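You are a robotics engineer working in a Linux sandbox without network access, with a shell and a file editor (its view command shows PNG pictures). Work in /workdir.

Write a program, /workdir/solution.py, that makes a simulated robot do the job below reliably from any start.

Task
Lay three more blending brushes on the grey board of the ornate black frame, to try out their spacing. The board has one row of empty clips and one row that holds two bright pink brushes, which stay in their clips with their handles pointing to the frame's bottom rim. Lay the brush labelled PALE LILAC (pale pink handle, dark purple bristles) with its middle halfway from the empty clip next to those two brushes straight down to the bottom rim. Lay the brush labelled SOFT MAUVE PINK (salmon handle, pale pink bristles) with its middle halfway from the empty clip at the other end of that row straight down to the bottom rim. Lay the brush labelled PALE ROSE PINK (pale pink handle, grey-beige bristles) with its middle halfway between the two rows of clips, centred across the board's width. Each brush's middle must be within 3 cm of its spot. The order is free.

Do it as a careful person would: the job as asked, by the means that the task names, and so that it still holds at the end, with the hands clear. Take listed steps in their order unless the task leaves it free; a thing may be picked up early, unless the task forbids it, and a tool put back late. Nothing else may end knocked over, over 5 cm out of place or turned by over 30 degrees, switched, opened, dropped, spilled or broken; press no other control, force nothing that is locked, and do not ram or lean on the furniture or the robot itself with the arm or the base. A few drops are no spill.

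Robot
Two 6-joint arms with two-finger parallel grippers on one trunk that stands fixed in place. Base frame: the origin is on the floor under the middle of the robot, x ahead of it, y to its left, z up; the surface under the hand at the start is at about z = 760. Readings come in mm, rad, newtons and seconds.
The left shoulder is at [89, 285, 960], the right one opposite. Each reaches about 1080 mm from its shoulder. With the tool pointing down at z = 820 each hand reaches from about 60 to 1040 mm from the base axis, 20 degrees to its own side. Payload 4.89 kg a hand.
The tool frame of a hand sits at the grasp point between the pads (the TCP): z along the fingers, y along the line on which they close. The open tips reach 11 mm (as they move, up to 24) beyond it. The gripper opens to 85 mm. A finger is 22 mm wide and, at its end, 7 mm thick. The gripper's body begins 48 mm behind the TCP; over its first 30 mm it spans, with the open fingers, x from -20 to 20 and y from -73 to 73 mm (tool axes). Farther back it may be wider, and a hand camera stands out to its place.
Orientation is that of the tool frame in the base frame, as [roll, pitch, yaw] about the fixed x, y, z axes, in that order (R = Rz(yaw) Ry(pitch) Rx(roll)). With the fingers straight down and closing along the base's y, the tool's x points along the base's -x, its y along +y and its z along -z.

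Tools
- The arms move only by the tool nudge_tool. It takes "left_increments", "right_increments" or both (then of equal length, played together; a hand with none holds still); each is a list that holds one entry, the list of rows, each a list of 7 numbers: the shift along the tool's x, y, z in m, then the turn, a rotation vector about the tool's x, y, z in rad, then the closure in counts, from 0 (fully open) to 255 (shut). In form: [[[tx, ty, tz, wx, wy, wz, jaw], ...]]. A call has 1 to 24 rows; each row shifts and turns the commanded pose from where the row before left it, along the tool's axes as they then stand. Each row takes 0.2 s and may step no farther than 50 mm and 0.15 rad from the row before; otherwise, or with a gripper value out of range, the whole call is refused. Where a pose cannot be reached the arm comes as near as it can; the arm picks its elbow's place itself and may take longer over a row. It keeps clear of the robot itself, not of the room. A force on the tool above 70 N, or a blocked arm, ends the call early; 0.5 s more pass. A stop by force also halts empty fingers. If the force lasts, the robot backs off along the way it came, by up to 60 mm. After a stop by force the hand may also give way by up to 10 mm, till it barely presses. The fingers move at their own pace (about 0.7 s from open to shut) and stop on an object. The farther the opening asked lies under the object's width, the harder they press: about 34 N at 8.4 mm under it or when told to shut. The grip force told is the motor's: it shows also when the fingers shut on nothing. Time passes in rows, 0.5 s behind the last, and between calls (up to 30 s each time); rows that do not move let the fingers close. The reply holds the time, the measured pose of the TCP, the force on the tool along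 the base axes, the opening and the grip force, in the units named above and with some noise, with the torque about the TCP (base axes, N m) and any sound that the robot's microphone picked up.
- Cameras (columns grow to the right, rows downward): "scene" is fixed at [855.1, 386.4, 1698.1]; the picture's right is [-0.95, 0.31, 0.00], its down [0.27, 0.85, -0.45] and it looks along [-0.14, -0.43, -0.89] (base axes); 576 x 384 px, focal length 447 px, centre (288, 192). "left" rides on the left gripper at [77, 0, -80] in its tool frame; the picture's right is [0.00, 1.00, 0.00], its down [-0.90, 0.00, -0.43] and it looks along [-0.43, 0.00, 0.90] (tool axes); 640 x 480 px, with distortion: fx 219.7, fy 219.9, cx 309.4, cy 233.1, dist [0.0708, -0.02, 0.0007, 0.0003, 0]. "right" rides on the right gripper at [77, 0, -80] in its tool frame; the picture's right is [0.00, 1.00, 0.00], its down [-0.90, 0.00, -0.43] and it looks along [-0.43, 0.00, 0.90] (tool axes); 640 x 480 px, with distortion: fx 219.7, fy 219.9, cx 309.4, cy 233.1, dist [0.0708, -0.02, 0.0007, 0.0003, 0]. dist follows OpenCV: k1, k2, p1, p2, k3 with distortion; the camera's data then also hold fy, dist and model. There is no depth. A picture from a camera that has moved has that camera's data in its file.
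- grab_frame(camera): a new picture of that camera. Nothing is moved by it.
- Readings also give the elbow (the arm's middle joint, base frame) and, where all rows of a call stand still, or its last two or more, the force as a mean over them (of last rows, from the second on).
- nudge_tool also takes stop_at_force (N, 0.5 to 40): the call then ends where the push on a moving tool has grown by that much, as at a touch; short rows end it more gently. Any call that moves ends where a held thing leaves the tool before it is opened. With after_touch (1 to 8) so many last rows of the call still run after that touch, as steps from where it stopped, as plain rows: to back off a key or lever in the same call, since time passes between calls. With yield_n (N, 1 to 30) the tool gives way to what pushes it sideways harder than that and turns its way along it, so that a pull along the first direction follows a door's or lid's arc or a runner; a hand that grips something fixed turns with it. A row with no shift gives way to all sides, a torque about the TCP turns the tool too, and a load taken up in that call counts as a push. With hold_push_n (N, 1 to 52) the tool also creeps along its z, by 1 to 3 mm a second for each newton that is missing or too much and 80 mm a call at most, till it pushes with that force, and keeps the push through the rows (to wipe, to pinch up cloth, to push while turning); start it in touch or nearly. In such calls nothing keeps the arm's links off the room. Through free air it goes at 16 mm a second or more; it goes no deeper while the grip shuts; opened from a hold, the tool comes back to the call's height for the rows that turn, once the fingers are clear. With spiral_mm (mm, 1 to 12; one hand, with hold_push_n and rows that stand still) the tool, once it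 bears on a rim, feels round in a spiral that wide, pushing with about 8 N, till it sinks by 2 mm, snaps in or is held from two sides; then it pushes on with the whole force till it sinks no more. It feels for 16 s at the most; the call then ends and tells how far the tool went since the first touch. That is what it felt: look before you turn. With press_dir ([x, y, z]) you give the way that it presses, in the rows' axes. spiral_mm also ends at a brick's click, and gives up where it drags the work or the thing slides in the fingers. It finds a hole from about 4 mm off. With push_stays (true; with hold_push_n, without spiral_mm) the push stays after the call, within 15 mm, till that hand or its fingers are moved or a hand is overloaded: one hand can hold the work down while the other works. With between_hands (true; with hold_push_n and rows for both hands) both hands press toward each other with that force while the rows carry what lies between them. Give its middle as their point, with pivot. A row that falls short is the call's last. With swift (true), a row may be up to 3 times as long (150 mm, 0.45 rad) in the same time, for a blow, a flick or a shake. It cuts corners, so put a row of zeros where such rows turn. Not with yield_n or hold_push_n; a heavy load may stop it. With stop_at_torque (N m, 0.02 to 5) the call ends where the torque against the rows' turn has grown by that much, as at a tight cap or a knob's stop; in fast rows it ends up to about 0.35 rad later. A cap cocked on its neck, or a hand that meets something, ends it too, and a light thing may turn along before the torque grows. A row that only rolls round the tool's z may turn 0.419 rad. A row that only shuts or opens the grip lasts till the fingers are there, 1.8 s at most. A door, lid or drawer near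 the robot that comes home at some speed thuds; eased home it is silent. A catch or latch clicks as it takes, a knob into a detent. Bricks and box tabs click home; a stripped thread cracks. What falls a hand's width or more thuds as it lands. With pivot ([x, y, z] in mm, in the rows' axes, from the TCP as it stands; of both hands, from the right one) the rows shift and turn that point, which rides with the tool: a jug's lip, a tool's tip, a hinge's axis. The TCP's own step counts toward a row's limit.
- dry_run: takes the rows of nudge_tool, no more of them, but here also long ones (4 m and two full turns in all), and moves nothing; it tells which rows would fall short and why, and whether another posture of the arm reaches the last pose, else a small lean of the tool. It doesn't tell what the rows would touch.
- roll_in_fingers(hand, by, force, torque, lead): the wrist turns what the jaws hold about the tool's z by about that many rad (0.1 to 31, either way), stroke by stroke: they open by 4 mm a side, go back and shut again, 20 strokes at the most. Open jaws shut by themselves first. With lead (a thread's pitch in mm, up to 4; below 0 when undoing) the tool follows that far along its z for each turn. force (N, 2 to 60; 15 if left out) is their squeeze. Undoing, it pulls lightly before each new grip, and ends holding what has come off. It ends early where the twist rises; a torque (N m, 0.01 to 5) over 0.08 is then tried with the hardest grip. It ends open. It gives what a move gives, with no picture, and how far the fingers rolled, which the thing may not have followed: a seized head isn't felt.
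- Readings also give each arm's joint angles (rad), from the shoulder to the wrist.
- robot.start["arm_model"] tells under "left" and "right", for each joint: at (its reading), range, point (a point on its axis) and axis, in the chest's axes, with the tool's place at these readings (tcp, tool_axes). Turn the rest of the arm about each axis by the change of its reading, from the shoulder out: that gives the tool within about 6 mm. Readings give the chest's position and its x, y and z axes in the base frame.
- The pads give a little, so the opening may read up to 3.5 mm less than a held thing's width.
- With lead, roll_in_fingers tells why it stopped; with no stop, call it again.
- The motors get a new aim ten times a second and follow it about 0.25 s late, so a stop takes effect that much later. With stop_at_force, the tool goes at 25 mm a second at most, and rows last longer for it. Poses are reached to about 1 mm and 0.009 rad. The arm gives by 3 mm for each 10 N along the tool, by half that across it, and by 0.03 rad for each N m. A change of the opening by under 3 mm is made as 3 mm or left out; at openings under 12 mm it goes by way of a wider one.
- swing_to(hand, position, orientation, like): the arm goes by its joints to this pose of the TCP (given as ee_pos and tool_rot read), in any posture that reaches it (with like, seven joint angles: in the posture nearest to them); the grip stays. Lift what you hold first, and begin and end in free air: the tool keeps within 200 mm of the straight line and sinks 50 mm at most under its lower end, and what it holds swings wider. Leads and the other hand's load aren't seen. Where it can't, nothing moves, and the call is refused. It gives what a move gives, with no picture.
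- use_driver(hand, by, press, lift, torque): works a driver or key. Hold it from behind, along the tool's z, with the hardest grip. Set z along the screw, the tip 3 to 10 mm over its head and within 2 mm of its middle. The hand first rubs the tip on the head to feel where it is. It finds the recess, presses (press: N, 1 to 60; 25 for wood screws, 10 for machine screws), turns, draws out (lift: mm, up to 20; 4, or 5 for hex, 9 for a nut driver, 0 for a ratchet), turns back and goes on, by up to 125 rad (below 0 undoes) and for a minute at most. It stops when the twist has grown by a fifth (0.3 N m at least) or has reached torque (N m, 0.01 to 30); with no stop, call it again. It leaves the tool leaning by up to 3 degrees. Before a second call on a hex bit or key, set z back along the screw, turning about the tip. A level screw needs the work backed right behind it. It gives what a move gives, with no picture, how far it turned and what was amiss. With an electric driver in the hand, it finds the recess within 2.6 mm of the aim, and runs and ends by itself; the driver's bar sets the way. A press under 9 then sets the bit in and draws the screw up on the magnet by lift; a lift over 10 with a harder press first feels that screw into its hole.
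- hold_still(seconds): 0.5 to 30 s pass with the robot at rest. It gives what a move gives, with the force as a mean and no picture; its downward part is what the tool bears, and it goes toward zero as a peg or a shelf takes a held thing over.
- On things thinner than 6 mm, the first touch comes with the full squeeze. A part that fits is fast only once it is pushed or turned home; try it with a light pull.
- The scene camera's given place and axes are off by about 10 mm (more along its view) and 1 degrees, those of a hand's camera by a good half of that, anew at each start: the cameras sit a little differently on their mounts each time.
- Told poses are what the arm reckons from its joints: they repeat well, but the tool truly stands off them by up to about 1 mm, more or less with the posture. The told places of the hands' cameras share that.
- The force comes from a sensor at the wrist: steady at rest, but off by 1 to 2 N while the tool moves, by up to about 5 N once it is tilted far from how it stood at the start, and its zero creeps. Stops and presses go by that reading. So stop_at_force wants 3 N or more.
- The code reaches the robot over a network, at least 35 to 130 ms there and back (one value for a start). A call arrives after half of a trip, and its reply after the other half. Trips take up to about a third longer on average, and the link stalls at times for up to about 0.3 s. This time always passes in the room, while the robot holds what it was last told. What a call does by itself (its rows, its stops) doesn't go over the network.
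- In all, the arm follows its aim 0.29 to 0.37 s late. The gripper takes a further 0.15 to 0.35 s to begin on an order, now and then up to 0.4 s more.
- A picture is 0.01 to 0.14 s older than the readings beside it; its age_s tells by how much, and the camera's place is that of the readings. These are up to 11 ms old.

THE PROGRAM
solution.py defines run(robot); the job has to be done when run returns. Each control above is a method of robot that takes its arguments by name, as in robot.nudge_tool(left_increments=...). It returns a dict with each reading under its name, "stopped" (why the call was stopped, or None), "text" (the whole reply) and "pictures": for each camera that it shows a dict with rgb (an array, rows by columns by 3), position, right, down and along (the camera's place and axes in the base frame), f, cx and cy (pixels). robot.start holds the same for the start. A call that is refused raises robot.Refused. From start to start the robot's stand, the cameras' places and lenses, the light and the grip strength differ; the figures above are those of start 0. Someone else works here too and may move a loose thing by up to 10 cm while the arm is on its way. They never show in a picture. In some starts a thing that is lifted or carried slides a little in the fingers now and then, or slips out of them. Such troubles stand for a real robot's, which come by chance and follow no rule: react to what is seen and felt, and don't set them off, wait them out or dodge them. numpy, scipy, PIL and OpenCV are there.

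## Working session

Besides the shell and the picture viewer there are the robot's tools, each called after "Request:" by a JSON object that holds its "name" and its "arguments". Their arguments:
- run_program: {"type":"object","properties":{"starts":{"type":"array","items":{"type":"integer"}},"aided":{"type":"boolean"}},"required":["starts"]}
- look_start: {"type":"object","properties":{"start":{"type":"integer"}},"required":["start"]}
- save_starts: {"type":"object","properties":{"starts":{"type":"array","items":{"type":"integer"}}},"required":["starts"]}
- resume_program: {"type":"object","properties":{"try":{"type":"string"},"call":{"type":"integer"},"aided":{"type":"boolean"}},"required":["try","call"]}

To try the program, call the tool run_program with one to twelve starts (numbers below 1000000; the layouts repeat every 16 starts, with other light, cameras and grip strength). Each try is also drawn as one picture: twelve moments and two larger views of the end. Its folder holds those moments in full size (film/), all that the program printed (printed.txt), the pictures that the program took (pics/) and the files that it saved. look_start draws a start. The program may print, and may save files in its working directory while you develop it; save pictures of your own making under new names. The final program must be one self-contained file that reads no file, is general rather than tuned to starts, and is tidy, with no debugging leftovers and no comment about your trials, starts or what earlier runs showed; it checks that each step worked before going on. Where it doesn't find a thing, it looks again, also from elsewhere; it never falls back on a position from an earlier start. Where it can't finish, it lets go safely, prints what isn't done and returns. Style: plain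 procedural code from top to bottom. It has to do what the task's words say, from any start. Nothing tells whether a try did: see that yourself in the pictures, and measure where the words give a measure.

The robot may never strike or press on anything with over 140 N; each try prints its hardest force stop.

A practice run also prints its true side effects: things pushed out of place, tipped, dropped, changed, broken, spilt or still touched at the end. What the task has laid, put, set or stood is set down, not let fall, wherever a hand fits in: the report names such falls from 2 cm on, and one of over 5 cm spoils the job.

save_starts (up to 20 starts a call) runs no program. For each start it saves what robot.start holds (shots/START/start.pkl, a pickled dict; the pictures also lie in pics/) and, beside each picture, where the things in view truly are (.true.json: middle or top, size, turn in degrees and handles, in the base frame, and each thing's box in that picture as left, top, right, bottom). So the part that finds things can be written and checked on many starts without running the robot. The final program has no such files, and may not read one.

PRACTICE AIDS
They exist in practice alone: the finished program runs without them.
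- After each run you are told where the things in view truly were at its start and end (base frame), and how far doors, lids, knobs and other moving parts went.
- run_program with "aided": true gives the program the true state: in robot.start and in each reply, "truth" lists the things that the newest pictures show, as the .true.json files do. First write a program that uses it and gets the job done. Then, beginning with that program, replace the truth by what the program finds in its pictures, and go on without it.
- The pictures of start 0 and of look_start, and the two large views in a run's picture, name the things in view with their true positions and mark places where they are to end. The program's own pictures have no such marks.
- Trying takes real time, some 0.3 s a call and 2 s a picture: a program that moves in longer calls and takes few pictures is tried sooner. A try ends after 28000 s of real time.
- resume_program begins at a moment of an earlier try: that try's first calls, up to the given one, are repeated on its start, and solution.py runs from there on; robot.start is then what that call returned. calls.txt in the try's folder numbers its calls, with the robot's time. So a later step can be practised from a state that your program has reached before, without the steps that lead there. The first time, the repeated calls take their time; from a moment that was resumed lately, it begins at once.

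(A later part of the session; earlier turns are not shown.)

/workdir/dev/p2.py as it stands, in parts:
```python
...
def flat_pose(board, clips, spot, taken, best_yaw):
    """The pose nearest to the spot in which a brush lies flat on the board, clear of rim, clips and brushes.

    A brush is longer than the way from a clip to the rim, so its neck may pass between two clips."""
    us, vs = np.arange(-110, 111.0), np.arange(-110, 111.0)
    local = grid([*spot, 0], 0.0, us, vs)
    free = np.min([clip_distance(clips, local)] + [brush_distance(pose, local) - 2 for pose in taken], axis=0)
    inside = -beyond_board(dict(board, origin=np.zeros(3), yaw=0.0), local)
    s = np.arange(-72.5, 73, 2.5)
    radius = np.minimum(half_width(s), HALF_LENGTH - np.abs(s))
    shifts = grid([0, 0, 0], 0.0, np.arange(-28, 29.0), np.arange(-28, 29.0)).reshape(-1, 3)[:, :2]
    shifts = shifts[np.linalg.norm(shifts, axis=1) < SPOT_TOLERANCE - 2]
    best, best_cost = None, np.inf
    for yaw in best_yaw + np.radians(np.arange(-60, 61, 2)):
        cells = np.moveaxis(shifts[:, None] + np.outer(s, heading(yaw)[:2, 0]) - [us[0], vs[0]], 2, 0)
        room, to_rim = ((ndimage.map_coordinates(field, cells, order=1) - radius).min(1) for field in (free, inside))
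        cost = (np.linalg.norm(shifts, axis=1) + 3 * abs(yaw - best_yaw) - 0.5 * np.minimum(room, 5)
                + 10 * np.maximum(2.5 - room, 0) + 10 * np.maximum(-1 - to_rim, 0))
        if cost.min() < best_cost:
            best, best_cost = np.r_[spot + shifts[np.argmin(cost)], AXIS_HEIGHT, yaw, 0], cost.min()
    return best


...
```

View /workdir/runs/005_start9/film.png

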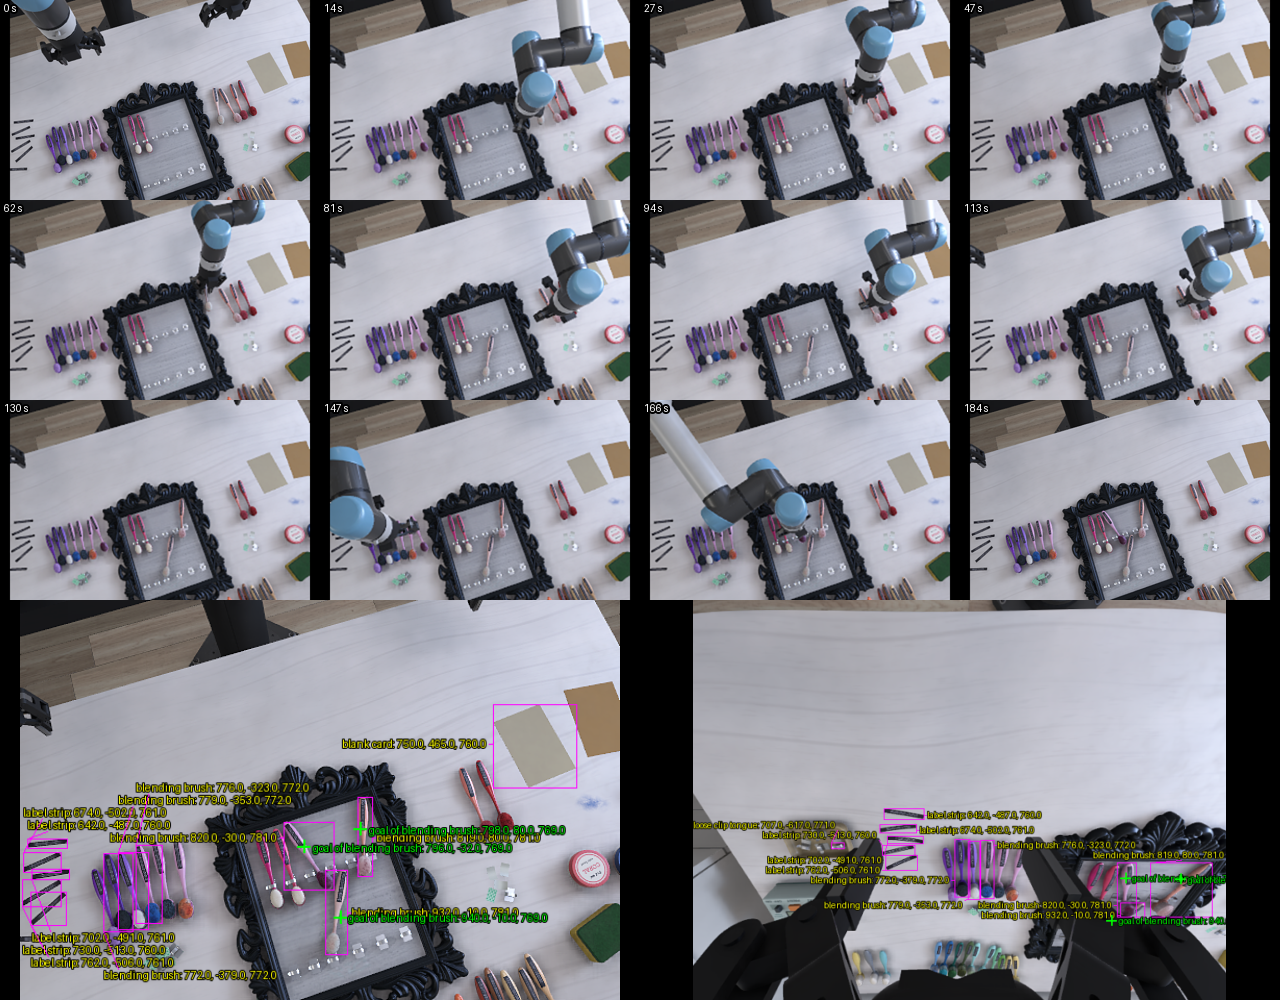

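```bash
cd /workdir && sed -i 's/10 \* np.maximum(-1 - to_rim, 0)/10 * np.maximum(-2.5 - to_rim, 0)/' dev/p2.py && cat dev/p1.py dev/p2.py dev/dbg.py > solution.py && cat dev/p1.py dev/p2.py > dev/sol.py && python3 -c "import solution"
```

```text
(no output)
```

Request:
{"name": "run_program", "arguments": {"starts": [13,14,15,16,17,18,19,20], "aided": true}}

```text
start 13: the program ran to its end; ended at 132 s after 95 calls; force stops 0; side effects: none; picture: runs/006_start13/film.png
truly, at the start (base frame, mm): blending brush middle [825.0, -229.0, 772.0], turned 9.0 degrees; fourth lower clip space top [846.0, -32.0, 769.0], turned -90.0 degrees; blending brush middle [866.0, 226.0, 772.0], turned -11.0 degrees; board middle top [995.0, -10.0, 769.0], turned -90.0 degrees; blending brush middle [878.0, 269.0, 772.0], turned 8.0 degrees; lower board space top [845.0, 30.0, 769.0], turned -90.0 degrees; blending brush middle [828.0, -294.0, 772.0], turned -1.0 degrees; blending brush middle [837.0, -260.0, 772.0], turned -5.0 degrees; blending brush middle [826.0, -323.0, 772.0], turned 1.0 degrees; blending brush middle [829.0, -353.0, 772.0], turned 5.0 degrees; blending brush middle [822.0, -379.0, 772.0], turned 4.0 degrees; label strip middle [692.0, -487.0, 760.0], its own corners [[695.0, -451.0, 761.0], [680.0, -522.0, 761.0], [689.0, -524.0, 761.0], [704.0, -452.0, 761.0]], 100% lying open; label strip middle [724.0, -502.0, 761.0], its own corners [[715.0, -468.0, 762.0], [724.0, -537.0, 762.0], [733.0, -536.0, 762.0], [724.0, -467.0, 762.0]], 100% lying open; label strip middle [752.0, -491.0, 761.0], its own corners [[753.0, -456.0, 762.0], [742.0, -525.0, 763.0], [751.0, -526.0, 763.0], [762.0, -457.0, 762.0]], 100% lying open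; blending brush middle [844.0, -403.0, 772.0], turned 7.0 degrees; blending brush middle [872.0, -105.0, 781.0], turned -1.0 degrees
truly, at the end (base frame, mm): blending brush middle [869.0, -29.0, 781.0], turned 16.0 degrees; fourth lower clip space top [846.0, -32.0, 769.0], turned -90.0 degrees; blending brush middle [975.0, -10.0, 781.0], turned -29.0 degrees; board middle top [995.0, -10.0, 769.0], turned -90.0 degrees; blending brush middle [868.0, 75.0, 781.0], turned -15.0 degrees; lower board space top [845.0, 30.0, 769.0], turned -90.0 degrees; label strip middle [692.0, -487.0, 760.0], its own corners [[695.0, -451.0, 761.0], [680.0, -522.0, 761.0], [689.0, -524.0, 761.0], [704.0, -452.0, 761.0]], 100% lying open; label strip middle [724.0, -502.0, 761.0], its own corners [[715.0, -468.0, 762.0], [724.0, -537.0, 762.0], [733.0, -536.0, 762.0], [724.0, -467.0, 762.0]], 100% lying open; label strip middle [752.0, -491.0, 761.0], its own corners [[753.0, -456.0, 762.0], [742.0, -525.0, 763.0], [751.0, -526.0, 763.0], [762.0, -457.0, 762.0]], 100% lying open; label strip middle [780.0, -513.0, 760.0], its own corners [[766.0, -478.0, 761.0], [785.0, -551.0, 761.0], [793.0, -548.0, 761.0], [775.0, -476.0, 761.0]], 100% lying open; blank card middle [800.0, 465.0, 760.0], turned -86.0 degrees; label strip middle [812.0, -506.0, 761.0], its own corners [[791.0, -475.0, 761.0], [825.0, -542.0, 761.0], [833.0, -538.0, 761.0], [799.0, -471.0, 761.0]], 100% lying open; blending brush middle [822.0, -379.0, 772.0], turned 4.0 degrees; loose clip tongue middle [730.0, -648.0, 771.0], turned to -0.0 degrees (shut 0.0, open 28.0); blending brush middle [829.0, -353.0, 772.0], turned 5.0 degrees; blending brush middle [826.0, -323.0, 772.0], turned 1.0 degrees
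truly, parts that move: loose clip tongue turns from 0 (shut) to 28 (open) degrees: -0 at the start, -0 to -0 on the way, -0 at the end; loose clip tongue turns from 0 (shut) to 28 (open) degrees: -0 at the start, -0 to -0 on the way, -0 at the end; first lower clip tongue turns from 0 (shut) to 28 (open) degrees: -0 at the start, -0 to -0 on the way, -0 at the end; second lower clip tongue turns from 0 (shut) to 28 (open) degrees: -0 at the start, -0 to -0 on the way, -0 at the end; loose clip tongue turns from 0 (shut) to 28 (open) degrees: -0 at the start, -0 to -0 on the way, -0 at the end; third lower clip tongue turns from 0 (shut) to 28 (open) degrees: -0 at the start, -0 to -0 on the way, -0 at the end; first upper clip tongue turns from 0 (shut) to 28 (open) degrees: -0 at the start, -0 to -0 on the way, -0 at the end; second upper clip tongue turns from 0 (shut) to 28 (open) degrees: -0 at the start, -0 to -0 on the way, -0 at the end
PALE ROSE PINK lies on the board, 4 mm from its spot.
SOFT MAUVE PINK lies on the board, 19 mm from its spot.
PALE LILAC lies on the board, 18 mm from its spot.
cpu 20 pics 36

start 14: the program ran to its end; ended at 207 s after 153 calls; force stops 0; side effects: none; picture: runs/006_start14/film.png
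truly, at the start (base frame, mm): blending brush middle [775.0, -279.0, 772.0], turned 9.0 degrees; fourth lower clip space top [796.0, -82.0, 769.0], turned -90.0 degrees; blending brush middle [816.0, 176.0, 772.0], turned -11.0 degrees; board middle top [945.0, -60.0, 769.0], turned -90.0 degrees; blending brush middle [828.0, 219.0, 772.0], turned 8.0 degrees; lower board space top [795.0, -20.0, 769.0], turned -90.0 degrees; blank card middle [750.0, 415.0, 760.0], turned -86.0 degrees; blending brush middle [821.0, 292.0, 772.0], turned -1.0 degrees; blending brush middle [824.0, 255.0, 772.0], turned -1.0 degrees; blending brush middle [787.0, -310.0, 772.0], turned -5.0 degrees; blending brush middle [778.0, -344.0, 772.0], turned -1.0 degrees; blending brush middle [822.0, -155.0, 781.0], turned -1.0 degrees; blending brush middle [776.0, -373.0, 772.0], turned 1.0 degrees; sixth lower clip tongue middle [854.0, -158.0, 776.0], turned to -0.0 degrees (shut 0.0, open 28.0); blending brush middle [829.0, -120.0, 781.0], turned 2.0 degrees; blending brush middle [779.0, -403.0, 772.0], turned 5.0 degrees
truly, at the end (base frame, mm): blending brush middle [821.0, -81.0, 781.0], turned 15.0 degrees; fourth lower clip space top [796.0, -82.0, 769.0], turned -90.0 degrees; blending brush middle [937.0, -63.0, 781.0], turned -32.0 degrees; board middle top [945.0, -60.0, 769.0], turned -90.0 degrees; blending brush middle [819.0, 24.0, 781.0], turned -17.0 degrees; lower board space top [795.0, -20.0, 769.0], turned -90.0 degrees; label strip middle [642.0, -537.0, 760.0], its own corners [[645.0, -501.0, 761.0], [630.0, -572.0, 761.0], [639.0, -574.0, 761.0], [654.0, -502.0, 761.0]], 100% lying open; label strip middle [674.0, -552.0, 761.0], its own corners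 [[665.0, -518.0, 762.0], [674.0, -587.0, 762.0], [683.0, -586.0, 762.0], [674.0, -517.0, 762.0]], 100% lying open; blank card middle [750.0, 415.0, 760.0], turned -86.0 degrees; label strip middle [702.0, -541.0, 761.0], its own corners [[703.0, -506.0, 762.0], [692.0, -575.0, 763.0], [701.0, -576.0, 763.0], [712.0, -507.0, 762.0]], 100% lying open; blending brush middle [772.0, -429.0, 772.0], turned 4.0 degrees; blending brush middle [779.0, -403.0, 772.0], turned 5.0 degrees; blending brush middle [776.0, -373.0, 772.0], turned 1.0 degrees; label strip middle [730.0, -563.0, 760.0], its own corners [[716.0, -528.0, 761.0], [735.0, -601.0, 761.0], [743.0, -598.0, 761.0], [725.0, -526.0, 761.0]], 100% lying open; blending brush middle [778.0, -344.0, 772.0], turned -1.0 degrees; blending brush middle [794.0, -453.0, 772.0], turned 7.0 degrees
truly, parts that move: sixth lower clip tongue turns from 0 (shut) to 28 (open) degrees: -0 at the start, -0 to -0 on the way, -0 at the end; first lower clip tongue turns from 0 (shut) to 28 (open) degrees: -0 at the start, -0 to -0 on the way, -0 at the end; second lower clip tongue turns from 0 (shut) to 28 (open) degrees: -0 at the start, -0 to -0 on the way, -0 at the end; third lower clip tongue turns from 0 (shut) to 28 (open) degrees: -0 at the start, -0 to -0 on the way, -0 at the end; first upper clip tongue turns from 0 (shut) to 28 (open) degrees: -0 at the start, -0 to -0 on the way, -0 at the end; fourth lower clip tongue turns from 0 (shut) to 28 (open) degrees: -0 at the start, -0 to -0 on the way, -0 at the end; third upper clip tongue turns from 0 (shut) to 28 (open) degrees: -0 at the start, -0 to -0 on the way, -0 at the end; fifth lower clip tongue turns from 0 (shut) to 28 (open) degrees: -0 at the start, -0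 to -0 on the way, -0 at the end
PALE ROSE PINK lies on the board, 4 mm from its spot.
SOFT MAUVE PINK lies on the board, 21 mm from its spot.
PALE LILAC lies on the board, 19 mm from its spot.
cpu 26 pics 51

start 15: the program ran to its end; ended at 137 s after 94 calls; force stops 0; side effects: none; picture: runs/006_start15/film.png
truly, at the start (base frame, mm): blending brush middle [775.0, -279.0, 772.0], turned 9.0 degrees; fourth lower clip space top [796.0, -82.0, 769.0], turned -90.0 degrees; blending brush middle [816.0, 176.0, 772.0], turned -11.0 degrees; board middle top [945.0, -60.0, 769.0], turned -90.0 degrees; blending brush middle [828.0, 219.0, 772.0], turned 8.0 degrees; lower board space top [795.0, -20.0, 769.0], turned -90.0 degrees; blending brush middle [778.0, -344.0, 772.0], turned -1.0 degrees; blending brush middle [776.0, -373.0, 772.0], turned 1.0 degrees; blending brush middle [787.0, -310.0, 772.0], turned -5.0 degrees; blending brush middle [779.0, -403.0, 772.0], turned 5.0 degrees; blending brush middle [772.0, -429.0, 772.0], turned 4.0 degrees; blending brush middle [794.0, -453.0, 772.0], turned 7.0 degrees; label strip middle [642.0, -537.0, 760.0], its own corners [[645.0, -501.0, 761.0], [630.0, -572.0, 761.0], [639.0, -574.0, 761.0], [654.0, -502.0, 761.0]], 100% lying open; label strip middle [702.0, -541.0, 761.0], its own corners [[703.0, -506.0, 762.0], [692.0, -575.0, 763.0], [701.0, -576.0, 763.0], [712.0, -507.0, 762.0]], 100% lying open; label strip middle [674.0, -552.0, 761.0], its own corners [[665.0, -518.0, 762.0], [674.0, -587.0, 762.0], [683.0, -586.0, 762.0], [674.0, -517.0, 762.0]], 100% lying open; blending brush middle [822.0, -155.0, 781.0], turned -1.0 degrees
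truly, at the end (base frame, mm): blending brush middle [821.0, -81.0, 781.0], turned 17.0 degrees; fourth lower clip space top [796.0, -82.0, 769.0], turned -90.0 degrees; blending brush middle [937.0, -63.0, 781.0], turned -28.0 degrees; board middle top [945.0, -60.0, 769.0], turned -90.0 degrees; blending brush middle [815.0, 28.0, 781.0], turned -19.0 degrees; lower board space top [795.0, -20.0, 769.0], turned -90.0 degrees; label strip middle [642.0, -537.0, 760.0], its own corners [[645.0, -501.0, 761.0], [630.0, -572.0, 761.0], [639.0, -574.0, 761.0], [654.0, -502.0, 761.0]], 100% lying open; label strip middle [674.0, -552.0, 761.0], its own corners [[665.0, -518.0, 762.0], [674.0, -587.0, 762.0], [683.0, -586.0, 762.0], [674.0, -517.0, 762.0]], 100% lying open; blank card middle [750.0, 415.0, 760.0], turned -86.0 degrees; label strip middle [702.0, -541.0, 761.0], its own corners [[703.0, -506.0, 762.0], [692.0, -575.0, 763.0], [701.0, -576.0, 763.0], [712.0, -507.0, 762.0]], 100% lying open; blending brush middle [772.0, -429.0, 772.0], turned 4.0 degrees; blending brush middle [779.0, -403.0, 772.0], turned 5.0 degrees; blending brush middle [776.0, -373.0, 772.0], turned 1.0 degrees; label strip middle [730.0, -563.0, 760.0], its own corners [[716.0, -528.0, 761.0], [735.0, -601.0, 761.0], [743.0, -598.0, 761.0], [725.0, -526.0, 761.0]], 100% lying open; blending brush middle [778.0, -344.0, 772.0], turned -1.0 degrees; blank card middle [740.0, 565.0, 760.0], turned -97.0 degrees
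truly, parts that move: first lower clip tongue turns from 0 (shut) to 28 (open) degrees: -0 at the start, -0 to -0 on the way, -0 at the end; second lower clip tongue turns from 0 (shut) to 28 (open) degrees: -0 at the start, -0 to -0 on the way, -0 at the end; loose clip tongue turns from 0 (shut) to 28 (open) degrees: -0 at the start, -0 to -0 on the way, -0 at the end; first upper clip tongue turns from 0 (shut) to 28 (open) degrees: -0 at the start, -0 to -0 on the way, -0 at the end; third lower clip tongue turns from 0 (shut) to 28 (open) degrees: -0 at the start, -0 to -0 on the way, -0 at the end; second upper clip tongue turns from 0 (shut) to 28 (open) degrees: -0 at the start, -0 to -0 on the way, -0 at the end; fourth lower clip tongue turns from 0 (shut) to 28 (open) degrees: -0 at the start, -0 to -0 on the way, -0 at the end; fifth lower clip tongue turns from 0 (shut) to 28 (open) degrees: -0 at the start, -0 to -0 on the way, -0 at the end
PALE ROSE PINK lies on the board, 6 mm from its spot.
SOFT MAUVE PINK lies on the board, 15 mm from its spot.
PALE LILAC lies on the board, 19 mm from its spot.
cpu 21 pics 36

start 16: the program ran to its end; ended at 159 s after 108 calls; force stops 0; side effects: none; picture: runs/006_start16/film.png
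truly, at the start (base frame, mm): blending brush middle [775.0, -229.0, 772.0], turned 9.0 degrees; fourth lower clip space top [796.0, -32.0, 769.0], turned -90.0 degrees; blending brush middle [816.0, 226.0, 772.0], turned -11.0 degrees; board middle top [945.0, -10.0, 769.0], turned -90.0 degrees; blending brush middle [828.0, 269.0, 772.0], turned 8.0 degrees; lower board space top [795.0, 30.0, 769.0], turned -90.0 degrees; blending brush middle [787.0, -260.0, 772.0], turned -5.0 degrees; blending brush middle [822.0, -105.0, 781.0], turned -1.0 degrees; blending brush middle [778.0, -294.0, 772.0], turned -1.0 degrees; sixth lower clip tongue middle [854.0, -108.0, 776.0], turned to -0.0 degrees (shut 0.0, open 28.0); blending brush middle [776.0, -323.0, 772.0], turned 1.0 degrees; blending brush middle [829.0, -70.0, 781.0], turned 2.0 degrees; fifth lower clip tongue middle [857.0, -71.0, 776.0], turned to -0.0 degrees (shut 0.0, open 28.0); blending brush middle [779.0, -353.0, 772.0], turned 5.0 degrees; fourth lower clip tongue middle [856.0, -34.0, 776.0], turned to -0.0 degrees (shut 0.0, open 28.0); blending brush middle [772.0, -379.0, 772.0], turned 4.0 degrees
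truly, at the end (base frame, mm): blending brush middle [821.0, -33.0, 781.0], turned 18.0 degrees; fourth lower clip space top [796.0, -32.0, 769.0], turned -90.0 degrees; blending brush middle [935.0, -9.0, 781.0], turned -26.0 degrees; board middle top [945.0, -10.0, 769.0], turned -90.0 degrees; blending brush middle [820.0, 77.0, 781.0], turned -17.0 degrees; lower board space top [795.0, 30.0, 769.0], turned -90.0 degrees; label strip middle [642.0, -487.0, 760.0], its own corners [[645.0, -451.0, 761.0], [630.0, -522.0, 761.0], [639.0, -524.0, 761.0], [654.0, -452.0, 761.0]], 100% lying open; label strip middle [674.0, -502.0, 761.0], its own corners [[665.0, -468.0, 762.0], [674.0, -537.0, 762.0], [683.0, -536.0, 762.0], [674.0, -467.0, 762.0]], 100% lying open; label strip middle [702.0, -491.0, 761.0], its own corners [[703.0, -456.0, 762.0], [692.0, -525.0, 763.0], [701.0, -526.0, 763.0], [712.0, -457.0, 762.0]], 100% lying open; blank card middle [750.0, 465.0, 760.0], turned -86.0 degrees; label strip middle [730.0, -513.0, 760.0], its own corners [[716.0, -478.0, 761.0], [735.0, -551.0, 761.0], [743.0, -548.0, 761.0], [725.0, -476.0, 761.0]], 100% lying open; label strip middle [762.0, -506.0, 761.0], its own corners [[741.0, -475.0, 761.0], [775.0, -542.0, 761.0], [783.0, -537.0, 761.0], [749.0, -471.0, 761.0]], 100% lying open; blending brush middle [772.0, -379.0, 772.0], turned 4.0 degrees; blending brush middle [779.0, -353.0, 772.0], turned 5.0 degrees; blending brush middle [776.0, -323.0, 772.0], turned 1.0 degrees; loose clip tongue middle [707.0, -617.0, 771.0], turned to -0.0 degrees (shut 0.0, open 28.0)
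truly, parts that move: sixth lower clip tongue turns from 0 (shut) to 28 (open) degrees: -0 at the start, -0 to -0 on the way, -0 at the end; fifth lower clip tongue turns from 0 (shut) to 28 (open) degrees: -0 at the start, -0 to -0 on the way, -0 at the end; fourth lower clip tongue turns from 0 (shut) to 28 (open) degrees: -0 at the start, -0 to -0 on the way, -0 at the end; loose clip tongue turns from 0 (shut) to 28 (open) degrees: -0 at the start, -0 to -0 on the way, -0 at the end; first lower clip tongue turns from 0 (shut) to 28 (open) degrees: -0 at the start, -0 to -0 on the way, -0 at the end; second lower clip tongue turns from 0 (shut) to 28 (open) degrees: -0 at the start, -0 to -0 on the way, -0 at the end; first upper clip tongue turns from 0 (shut) to 28 (open) degrees: -0 at the start, -0 to -0 on the way, -0 at the end; third lower clip tongue turns from 0 (shut) to 28 (open) degrees: -0 at the start, -0 to -0 on the way, -0 at the end
PALE ROSE PINK lies on the board, 2 mm from its spot.
SOFT MAUVE PINK lies on the board, 21 mm from its spot.
PALE LILAC lies on the board, 19 mm from its spot.
cpu 26 pics 42

start 17: the program ran to its end; ended at 149 s after 111 calls; force stops 0; side effects: none; picture: runs/006_start17/film.png
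truly, at the start (base frame, mm): blending brush middle [825.0, -229.0, 772.0], turned 9.0 degrees; fourth lower clip space top [846.0, -32.0, 769.0], turned -90.0 degrees; blending brush middle [866.0, 226.0, 772.0], turned -11.0 degrees; board middle top [995.0, -10.0, 769.0], turned -90.0 degrees; blending brush middle [878.0, 269.0, 772.0], turned 8.0 degrees; lower board space top [845.0, 30.0, 769.0], turned -90.0 degrees; blending brush middle [874.0, 305.0, 772.0], turned -1.0 degrees; blending brush middle [871.0, 342.0, 772.0], turned -1.0 degrees; blank card middle [800.0, 465.0, 760.0], turned -86.0 degrees; first lower clip tongue middle [904.0, 84.0, 776.0], turned to -0.0 degrees (shut 0.0, open 28.0); third lower clip tongue middle [905.0, 5.0, 776.0], turned to -0.0 degrees (shut 0.0, open 28.0); blending brush middle [837.0, -260.0, 772.0], turned -5.0 degrees; blending brush middle [828.0, -294.0, 772.0], turned -1.0 degrees; fourth lower clip tongue middle [906.0, -34.0, 776.0], turned to -0.0 degrees (shut 0.0, open 28.0); blending brush middle [826.0, -323.0, 772.0], turned 1.0 degrees; backing paper middle [1007.0, 284.0, 761.0], its own corners [[996.0, 293.0, 763.0], [995.0, 277.0, 763.0], [1019.0, 275.0, 761.0], [1020.0, 290.0, 761.0]], 100% lying open
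truly, at the end (base frame, mm): blending brush middle [870.0, -28.0, 781.0], turned 13.0 degrees; fourth lower clip space top [846.0, -32.0, 769.0], turned -90.0 degrees; blending brush middle [980.0, -10.0, 781.0], turned -27.0 degrees; board middle top [995.0, -10.0, 769.0], turned -90.0 degrees; blending brush middle [851.0, 62.0, 781.0], turned 44.0 degrees; lower board space top [845.0, 30.0, 769.0], turned -90.0 degrees; label strip middle [692.0, -487.0, 760.0], its own corners [[695.0, -451.0, 761.0], [680.0, -522.0, 761.0], [689.0, -524.0, 761.0], [704.0, -452.0, 761.0]], 100% lying open; label strip middle [724.0, -502.0, 761.0], its own corners [[715.0, -468.0, 762.0], [724.0, -537.0, 762.0], [733.0, -536.0, 762.0], [724.0, -467.0, 762.0]], 100% lying open; label strip middle [752.0, -491.0, 761.0], its own corners [[753.0, -456.0, 762.0], [742.0, -525.0, 763.0], [751.0, -526.0, 763.0], [762.0, -457.0, 762.0]], 100% lying open; label strip middle [780.0, -513.0, 760.0], its own corners [[766.0, -478.0, 761.0], [785.0, -551.0, 761.0], [793.0, -548.0, 761.0], [775.0, -476.0, 761.0]], 100% lying open; blank card middle [800.0, 465.0, 760.0], turned -86.0 degrees; label strip middle [812.0, -506.0, 761.0], its own corners [[791.0, -475.0, 761.0], [825.0, -542.0, 761.0], [833.0, -538.0, 761.0], [799.0, -471.0, 761.0]], 100% lying open; blending brush middle [822.0, -379.0, 772.0], turned 4.0 degrees; adhesive clip middle [757.0, -618.0, 765.0], turned -78.0 degrees; loose clip tongue middle [730.0, -648.0, 771.0], turned to -0.0 degrees (shut 0.0, open 28.0); blending brush middle [829.0, -353.0, 772.0], turned 5.0 degrees
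truly, parts that move: first lower clip tongue turns from 0 (shut) to 28 (open) degrees: -0 at the start, -0 to -0 on the way, -0 at the end; third lower clip tongue turns from 0 (shut) to 28 (open) degrees: -0 at the start, -0 to -0 on the way, -0 at the end; fourth lower clip tongue turns from 0 (shut) to 28 (open) degrees: -0 at the start, -0 to -0 on the way, -0 at the end; loose clip tongue turns from 0 (shut) to 28 (open) degrees: -0 at the start, -0 to -0 on the way, -0 at the end; second lower clip tongue turns from 0 (shut) to 28 (open) degrees: -0 at the start, -0 to -0 on the way, -0 at the end; first upper clip tongue turns from 0 (shut) to 28 (open) degrees: -0 at the start, -0 to -0 on the way, -0 at the end; second upper clip tongue turns from 0 (shut) to 28 (open) degrees: -0 at the start, -0 to -0 on the way, -0 at the end; fifth lower clip tongue turns from 0 (shut) to 28 (open) degrees: -0 at the start, -0 to -0 on the way, -0 at the end
SOFT MAUVE PINK slipped out of the fingers; looking for it.
PALE ROSE PINK lies on the board, 3 mm from its spot.
SOFT MAUVE PINK lies on the board, 19 mm from its spot.
PALE LILAC lies on the board, 19 mm from its spot.
cpu 23 pics 41

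start 18: the program ran to its end; ended at 232 s after 165 calls; force stops 0; side effects: none; picture: runs/006_start18/film.png
truly, at the start (base frame, mm): blending brush middle [775.0, -279.0, 772.0], turned 9.0 degrees; fourth lower clip space top [796.0, -82.0, 769.0], turned -90.0 degrees; blending brush middle [816.0, 176.0, 772.0], turned -11.0 degrees; board middle top [945.0, -60.0, 769.0], turned -90.0 degrees; blending brush middle [828.0, 219.0, 772.0], turned 8.0 degrees; lower board space top [795.0, -20.0, 769.0], turned -90.0 degrees; blending brush middle [821.0, 292.0, 772.0], turned -1.0 degrees; blending brush middle [824.0, 255.0, 772.0], turned -1.0 degrees; blending brush middle [787.0, -310.0, 772.0], turned -5.0 degrees; blending brush middle [778.0, -344.0, 772.0], turned -1.0 degrees; blank card middle [750.0, 415.0, 760.0], turned -86.0 degrees; blending brush middle [776.0, -373.0, 772.0], turned 1.0 degrees; blending brush middle [822.0, -155.0, 781.0], turned -1.0 degrees; sixth lower clip tongue middle [854.0, -158.0, 776.0], turned to -0.0 degrees (shut 0.0, open 28.0); blending brush middle [779.0, -403.0, 772.0], turned 5.0 degrees; blending brush middle [829.0, -120.0, 781.0], turned 2.0 degrees
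truly, at the end (base frame, mm): blending brush middle [821.0, -82.0, 781.0], turned 17.0 degrees; fourth lower clip space top [796.0, -82.0, 769.0], turned -90.0 degrees; blending brush middle [939.0, -56.0, 780.0], turned -23.0 degrees; board middle top [945.0, -60.0, 769.0], turned -90.0 degrees; blending brush middle [820.0, 27.0, 781.0], turned -17.0 degrees; lower board space top [795.0, -20.0, 769.0], turned -90.0 degrees; label strip middle [642.0, -537.0, 760.0], its own corners [[645.0, -501.0, 761.0], [630.0, -572.0, 761.0], [639.0, -574.0, 761.0], [654.0, -502.0, 761.0]], 100% lying open; label strip middle [674.0, -552.0, 761.0], its own corners [[665.0, -518.0, 762.0], [674.0, -587.0, 762.0], [683.0, -586.0, 762.0], [674.0, -517.0, 762.0]], 100% lying open; blank card middle [750.0, 415.0, 760.0], turned -86.0 degrees; label strip middle [702.0, -541.0, 761.0], its own corners [[703.0, -506.0, 762.0], [692.0, -575.0, 763.0], [701.0, -576.0, 763.0], [712.0, -507.0, 762.0]], 100% lying open; blending brush middle [772.0, -429.0, 772.0], turned 4.0 degrees; label strip middle [730.0, -563.0, 760.0], its own corners [[716.0, -528.0, 761.0], [735.0, -601.0, 761.0], [743.0, -598.0, 761.0], [725.0, -526.0, 761.0]], 100% lying open; blending brush middle [779.0, -403.0, 772.0], turned 5.0 degrees; blending brush middle [776.0, -373.0, 772.0], turned 1.0 degrees; blending brush middle [778.0, -344.0, 772.0], turned -1.0 degrees; blank card middle [740.0, 565.0, 760.0], turned -97.0 degrees
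truly, parts that move: sixth lower clip tongue turns from 0 (shut) to 28 (open) degrees: -0 at the start, -0 to -0 on the way, -0 at the end; first lower clip tongue turns from 0 (shut) to 28 (open) degrees: -0 at the start, -0 to -0 on the way, -0 at the end; second lower clip tongue turns from 0 (shut) to 28 (open) degrees: -0 at the start, -0 to -0 on the way, -0 at the end; third lower clip tongue turns from 0 (shut) to 28 (open) degrees: -0 at the start, -0 to -0 on the way, -0 at the end; loose clip tongue turns from 0 (shut) to 28 (open) degrees: -0 at the start, -0 to -0 on the way, -0 at the end; first upper clip tongue turns from 0 (shut) to 28 (open) degrees: -0 at the start, -0 to -0 on the way, -0 at the end; second upper clip tongue turns from 0 (shut) to 28 (open) degrees: -0 at the start, -0 to -0 on the way, -0 at the end; fourth lower clip tongue turns from 0 (shut) to 28 (open) degrees: -0 at the start, -0 to -0 on the way, -0 at the end
PALE ROSE PINK slipped out of the fingers; looking for it.
PALE ROSE PINK lies on the board, 4 mm from its spot.
SOFT MAUVE PINK lies on the board, 19 mm from its spot.
PALE LILAC lies on the board, 19 mm from its spot.
cpu 49 pics 67

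start 19: the program ran to its end; ended at 155 s after 107 calls; force stops 0; side effects: none; picture: runs/006_start19/film.png
truly, at the start (base frame, mm): blending brush middle [775.0, -229.0, 772.0], turned 9.0 degrees; fourth lower clip space top [796.0, -32.0, 769.0], turned -90.0 degrees; blending brush middle [816.0, 226.0, 772.0], turned -11.0 degrees; board middle top [945.0, -10.0, 769.0], turned -90.0 degrees; blending brush middle [828.0, 269.0, 772.0], turned 8.0 degrees; lower board space top [795.0, 30.0, 769.0], turned -90.0 degrees; blending brush middle [824.0, 305.0, 772.0], turned -1.0 degrees; blending brush middle [778.0, -294.0, 772.0], turned -1.0 degrees; blending brush middle [821.0, 342.0, 772.0], turned -1.0 degrees; blending brush middle [776.0, -323.0, 772.0], turned 1.0 degrees; blending brush middle [787.0, -260.0, 772.0], turned -5.0 degrees; label strip middle [642.0, -487.0, 760.0], its own corners [[645.0, -451.0, 761.0], [630.0, -522.0, 761.0], [639.0, -524.0, 761.0], [654.0, -452.0, 761.0]], 100% lying open; blending brush middle [779.0, -353.0, 772.0], turned 5.0 degrees; blending brush middle [772.0, -379.0, 772.0], turned 4.0 degrees; blank card middle [750.0, 465.0, 760.0], turned -86.0 degrees; first lower clip tongue middle [854.0, 84.0, 776.0], turned to -0.0 degrees (shut 0.0, open 28.0)
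truly, at the end (base frame, mm): blending brush middle [821.0, -32.0, 781.0], turned 17.0 degrees; fourth lower clip space top [796.0, -32.0, 769.0], turned -90.0 degrees; blending brush middle [937.0, -13.0, 781.0], turned -26.0 degrees; board middle top [945.0, -10.0, 769.0], turned -90.0 degrees; blending brush middle [820.0, 77.0, 781.0], turned -17.0 degrees; lower board space top [795.0, 30.0, 769.0], turned -90.0 degrees; label strip middle [642.0, -487.0, 760.0], its own corners [[645.0, -451.0, 761.0], [630.0, -522.0, 761.0], [639.0, -524.0, 761.0], [654.0, -452.0, 761.0]], 100% lying open; label strip middle [674.0, -502.0, 761.0], its own corners [[665.0, -468.0, 762.0], [674.0, -537.0, 762.0], [683.0, -536.0, 762.0], [674.0, -467.0, 762.0]], 100% lying open; label strip middle [702.0, -491.0, 761.0], its own corners [[703.0, -456.0, 762.0], [692.0, -525.0, 763.0], [701.0, -526.0, 763.0], [712.0, -457.0, 762.0]], 100% lying open; blank card middle [750.0, 465.0, 760.0], turned -86.0 degrees; label strip middle [730.0, -513.0, 760.0], its own corners [[716.0, -478.0, 761.0], [735.0, -551.0, 761.0], [743.0, -548.0, 761.0], [725.0, -476.0, 761.0]], 100% lying open; label strip middle [762.0, -506.0, 761.0], its own corners [[741.0, -475.0, 761.0], [775.0, -542.0, 761.0], [783.0, -537.0, 761.0], [749.0, -471.0, 761.0]], 100% lying open; blending brush middle [772.0, -379.0, 772.0], turned 4.0 degrees; blending brush middle [779.0, -353.0, 772.0], turned 5.0 degrees; blending brush middle [776.0, -323.0, 772.0], turned 1.0 degrees; loose clip tongue middle [707.0, -617.0, 771.0], turned to -0.0 degrees (shut 0.0, open 28.0)
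truly, parts that move: first lower clip tongue turns from 0 (shut) to 28 (open) degrees: -0 at the start, -0 to -0 on the way, -0 at the end; second lower clip tongue turns from 0 (shut) to 28 (open) degrees: -0 at the start, -0 to -0 on the way, -0 at the end; third lower clip tongue turns from 0 (shut) to 28 (open) degrees: -0 at the start, -0 to -0 on the way, -0 at the end; first upper clip tongue turns from 0 (shut) to 28 (open) degrees: -0 at the start, -0 to -0 on the way, -0 at the end; fourth lower clip tongue turns from 0 (shut) to 28 (open) degrees: -0 at the start, -0 to -0 on the way, -0 at the end; second upper clip tongue turns from 0 (shut) to 28 (open) degrees: -0 at the start, -0 to -0 on the way, -0 at the end; third upper clip tongue turns from 0 (shut) to 28 (open) degrees: -0 at the start, -0 to -0 on the way, -0 at the end; fifth lower clip tongue turns from 0 (shut) to 28 (open) degrees: -0 at the start, -0 to -0 on the way, -0 at the end
PALE ROSE PINK lies on the board, 5 mm from its spot.
SOFT MAUVE PINK lies on the board, 20 mm from its spot.
PALE LILAC lies on the board, 20 mm from its spot.
cpu 25 pics 42

start 20: the program ran to its end; ended at 149 s after 108 calls; force stops 0; side effects: none; picture: runs/006_start20/film.png
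truly, at the start (base frame, mm): blending brush middle [825.0, -229.0, 772.0], turned 9.0 degrees; fourth lower clip space top [846.0, -32.0, 769.0], turned -90.0 degrees; blending brush middle [866.0, 226.0, 772.0], turned -11.0 degrees; board middle top [995.0, -10.0, 769.0], turned -90.0 degrees; blending brush middle [878.0, 269.0, 772.0], turned 8.0 degrees; lower board space top [845.0, 30.0, 769.0], turned -90.0 degrees; blank card middle [800.0, 465.0, 760.0], turned -86.0 degrees; blending brush middle [874.0, 305.0, 772.0], turned -1.0 degrees; blending brush middle [871.0, 342.0, 772.0], turned -1.0 degrees; blending brush middle [828.0, -294.0, 772.0], turned -1.0 degrees; blending brush middle [837.0, -260.0, 772.0], turned -5.0 degrees; blending brush middle [826.0, -323.0, 772.0], turned 1.0 degrees; first lower clip tongue middle [904.0, 84.0, 776.0], turned to -0.0 degrees (shut 0.0, open 28.0); blending brush middle [829.0, -353.0, 772.0], turned 5.0 degrees; label strip middle [692.0, -487.0, 760.0], its own corners [[695.0, -451.0, 761.0], [680.0, -522.0, 761.0], [689.0, -524.0, 761.0], [704.0, -452.0, 761.0]], 100% lying open; blending brush middle [822.0, -379.0, 772.0], turned 4.0 degrees
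truly, at the end (base frame, mm): blending brush middle [868.0, -29.0, 782.0], turned 14.0 degrees; fourth lower clip space top [846.0, -32.0, 769.0], turned -90.0 degrees; blending brush middle [985.0, -10.0, 781.0], turned -24.0 degrees; board middle top [995.0, -10.0, 769.0], turned -90.0 degrees; blending brush middle [852.0, 63.0, 781.0], turned 44.0 degrees; lower board space top [845.0, 30.0, 769.0], turned -90.0 degrees; label strip middle [692.0, -487.0, 760.0], its own corners [[695.0, -451.0, 761.0], [680.0, -522.0, 761.0], [689.0, -524.0, 761.0], [704.0, -452.0, 761.0]], 100% lying open; label strip middle [724.0, -502.0, 761.0], its own corners [[715.0, -468.0, 762.0], [724.0, -537.0, 762.0], [733.0, -536.0, 762.0], [724.0, -467.0, 762.0]], 100% lying open; label strip middle [752.0, -491.0, 761.0], its own corners [[753.0, -456.0, 762.0], [742.0, -525.0, 763.0], [751.0, -526.0, 763.0], [762.0, -457.0, 762.0]], 100% lying open; label strip middle [780.0, -513.0, 760.0], its own corners [[766.0, -478.0, 761.0], [785.0, -551.0, 761.0], [793.0, -548.0, 761.0], [775.0, -476.0, 761.0]], 100% lying open; blank card middle [800.0, 465.0, 760.0], turned -86.0 degrees; label strip middle [812.0, -506.0, 761.0], its own corners [[791.0, -475.0, 761.0], [825.0, -542.0, 761.0], [833.0, -538.0, 761.0], [799.0, -471.0, 761.0]], 100% lying open; blending brush middle [822.0, -379.0, 772.0], turned 4.0 degrees; adhesive clip middle [757.0, -618.0, 765.0], turned -78.0 degrees; loose clip tongue middle [730.0, -648.0, 771.0], turned to -0.0 degrees (shut 0.0, open 28.0); blending brush middle [829.0, -353.0, 772.0], turned 5.0 degrees
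truly, parts that move: first lower clip tongue turns from 0 (shut) to 28 (open) degrees: -0 at the start, -0 to -0 on the way, -0 at the end; loose clip tongue turns from 0 (shut) to 28 (open) degrees: -0 at the start, -0 to -0 on the way, -0 at the end; second lower clip tongue turns from 0 (shut) to 28 (open) degrees: -0 at the start, -0 to -0 on the way, -0 at the end; third lower clip tongue turns from 0 (shut) to 28 (open) degrees: -0 at the start, -0 to -0 on the way, -0 at the end; first upper clip tongue turns from 0 (shut) to 28 (open) degrees: -0 at the start, -0 to -0 on the way, -0 at the end; second upper clip tongue turns from 0 (shut) to 28 (open) degrees: -0 at the start, -0 to -0 on the way, -0 at the end; fourth lower clip tongue turns from 0 (shut) to 28 (open) degrees: -0 at the start, -0 to -0 on the way, -0 at the end; fifth lower clip tongue turns from 0 (shut) to 28 (open) degrees: -0 at the start, -0 to -0 on the way, -0 at the end
PALE ROSE PINK lies on the board, 1 mm from its spot.
SOFT MAUVE PINK lies on the board, 17 mm from its spot.
PALE LILAC lies on the board, 17 mm from its spot.
cpu 25 pics 42
```

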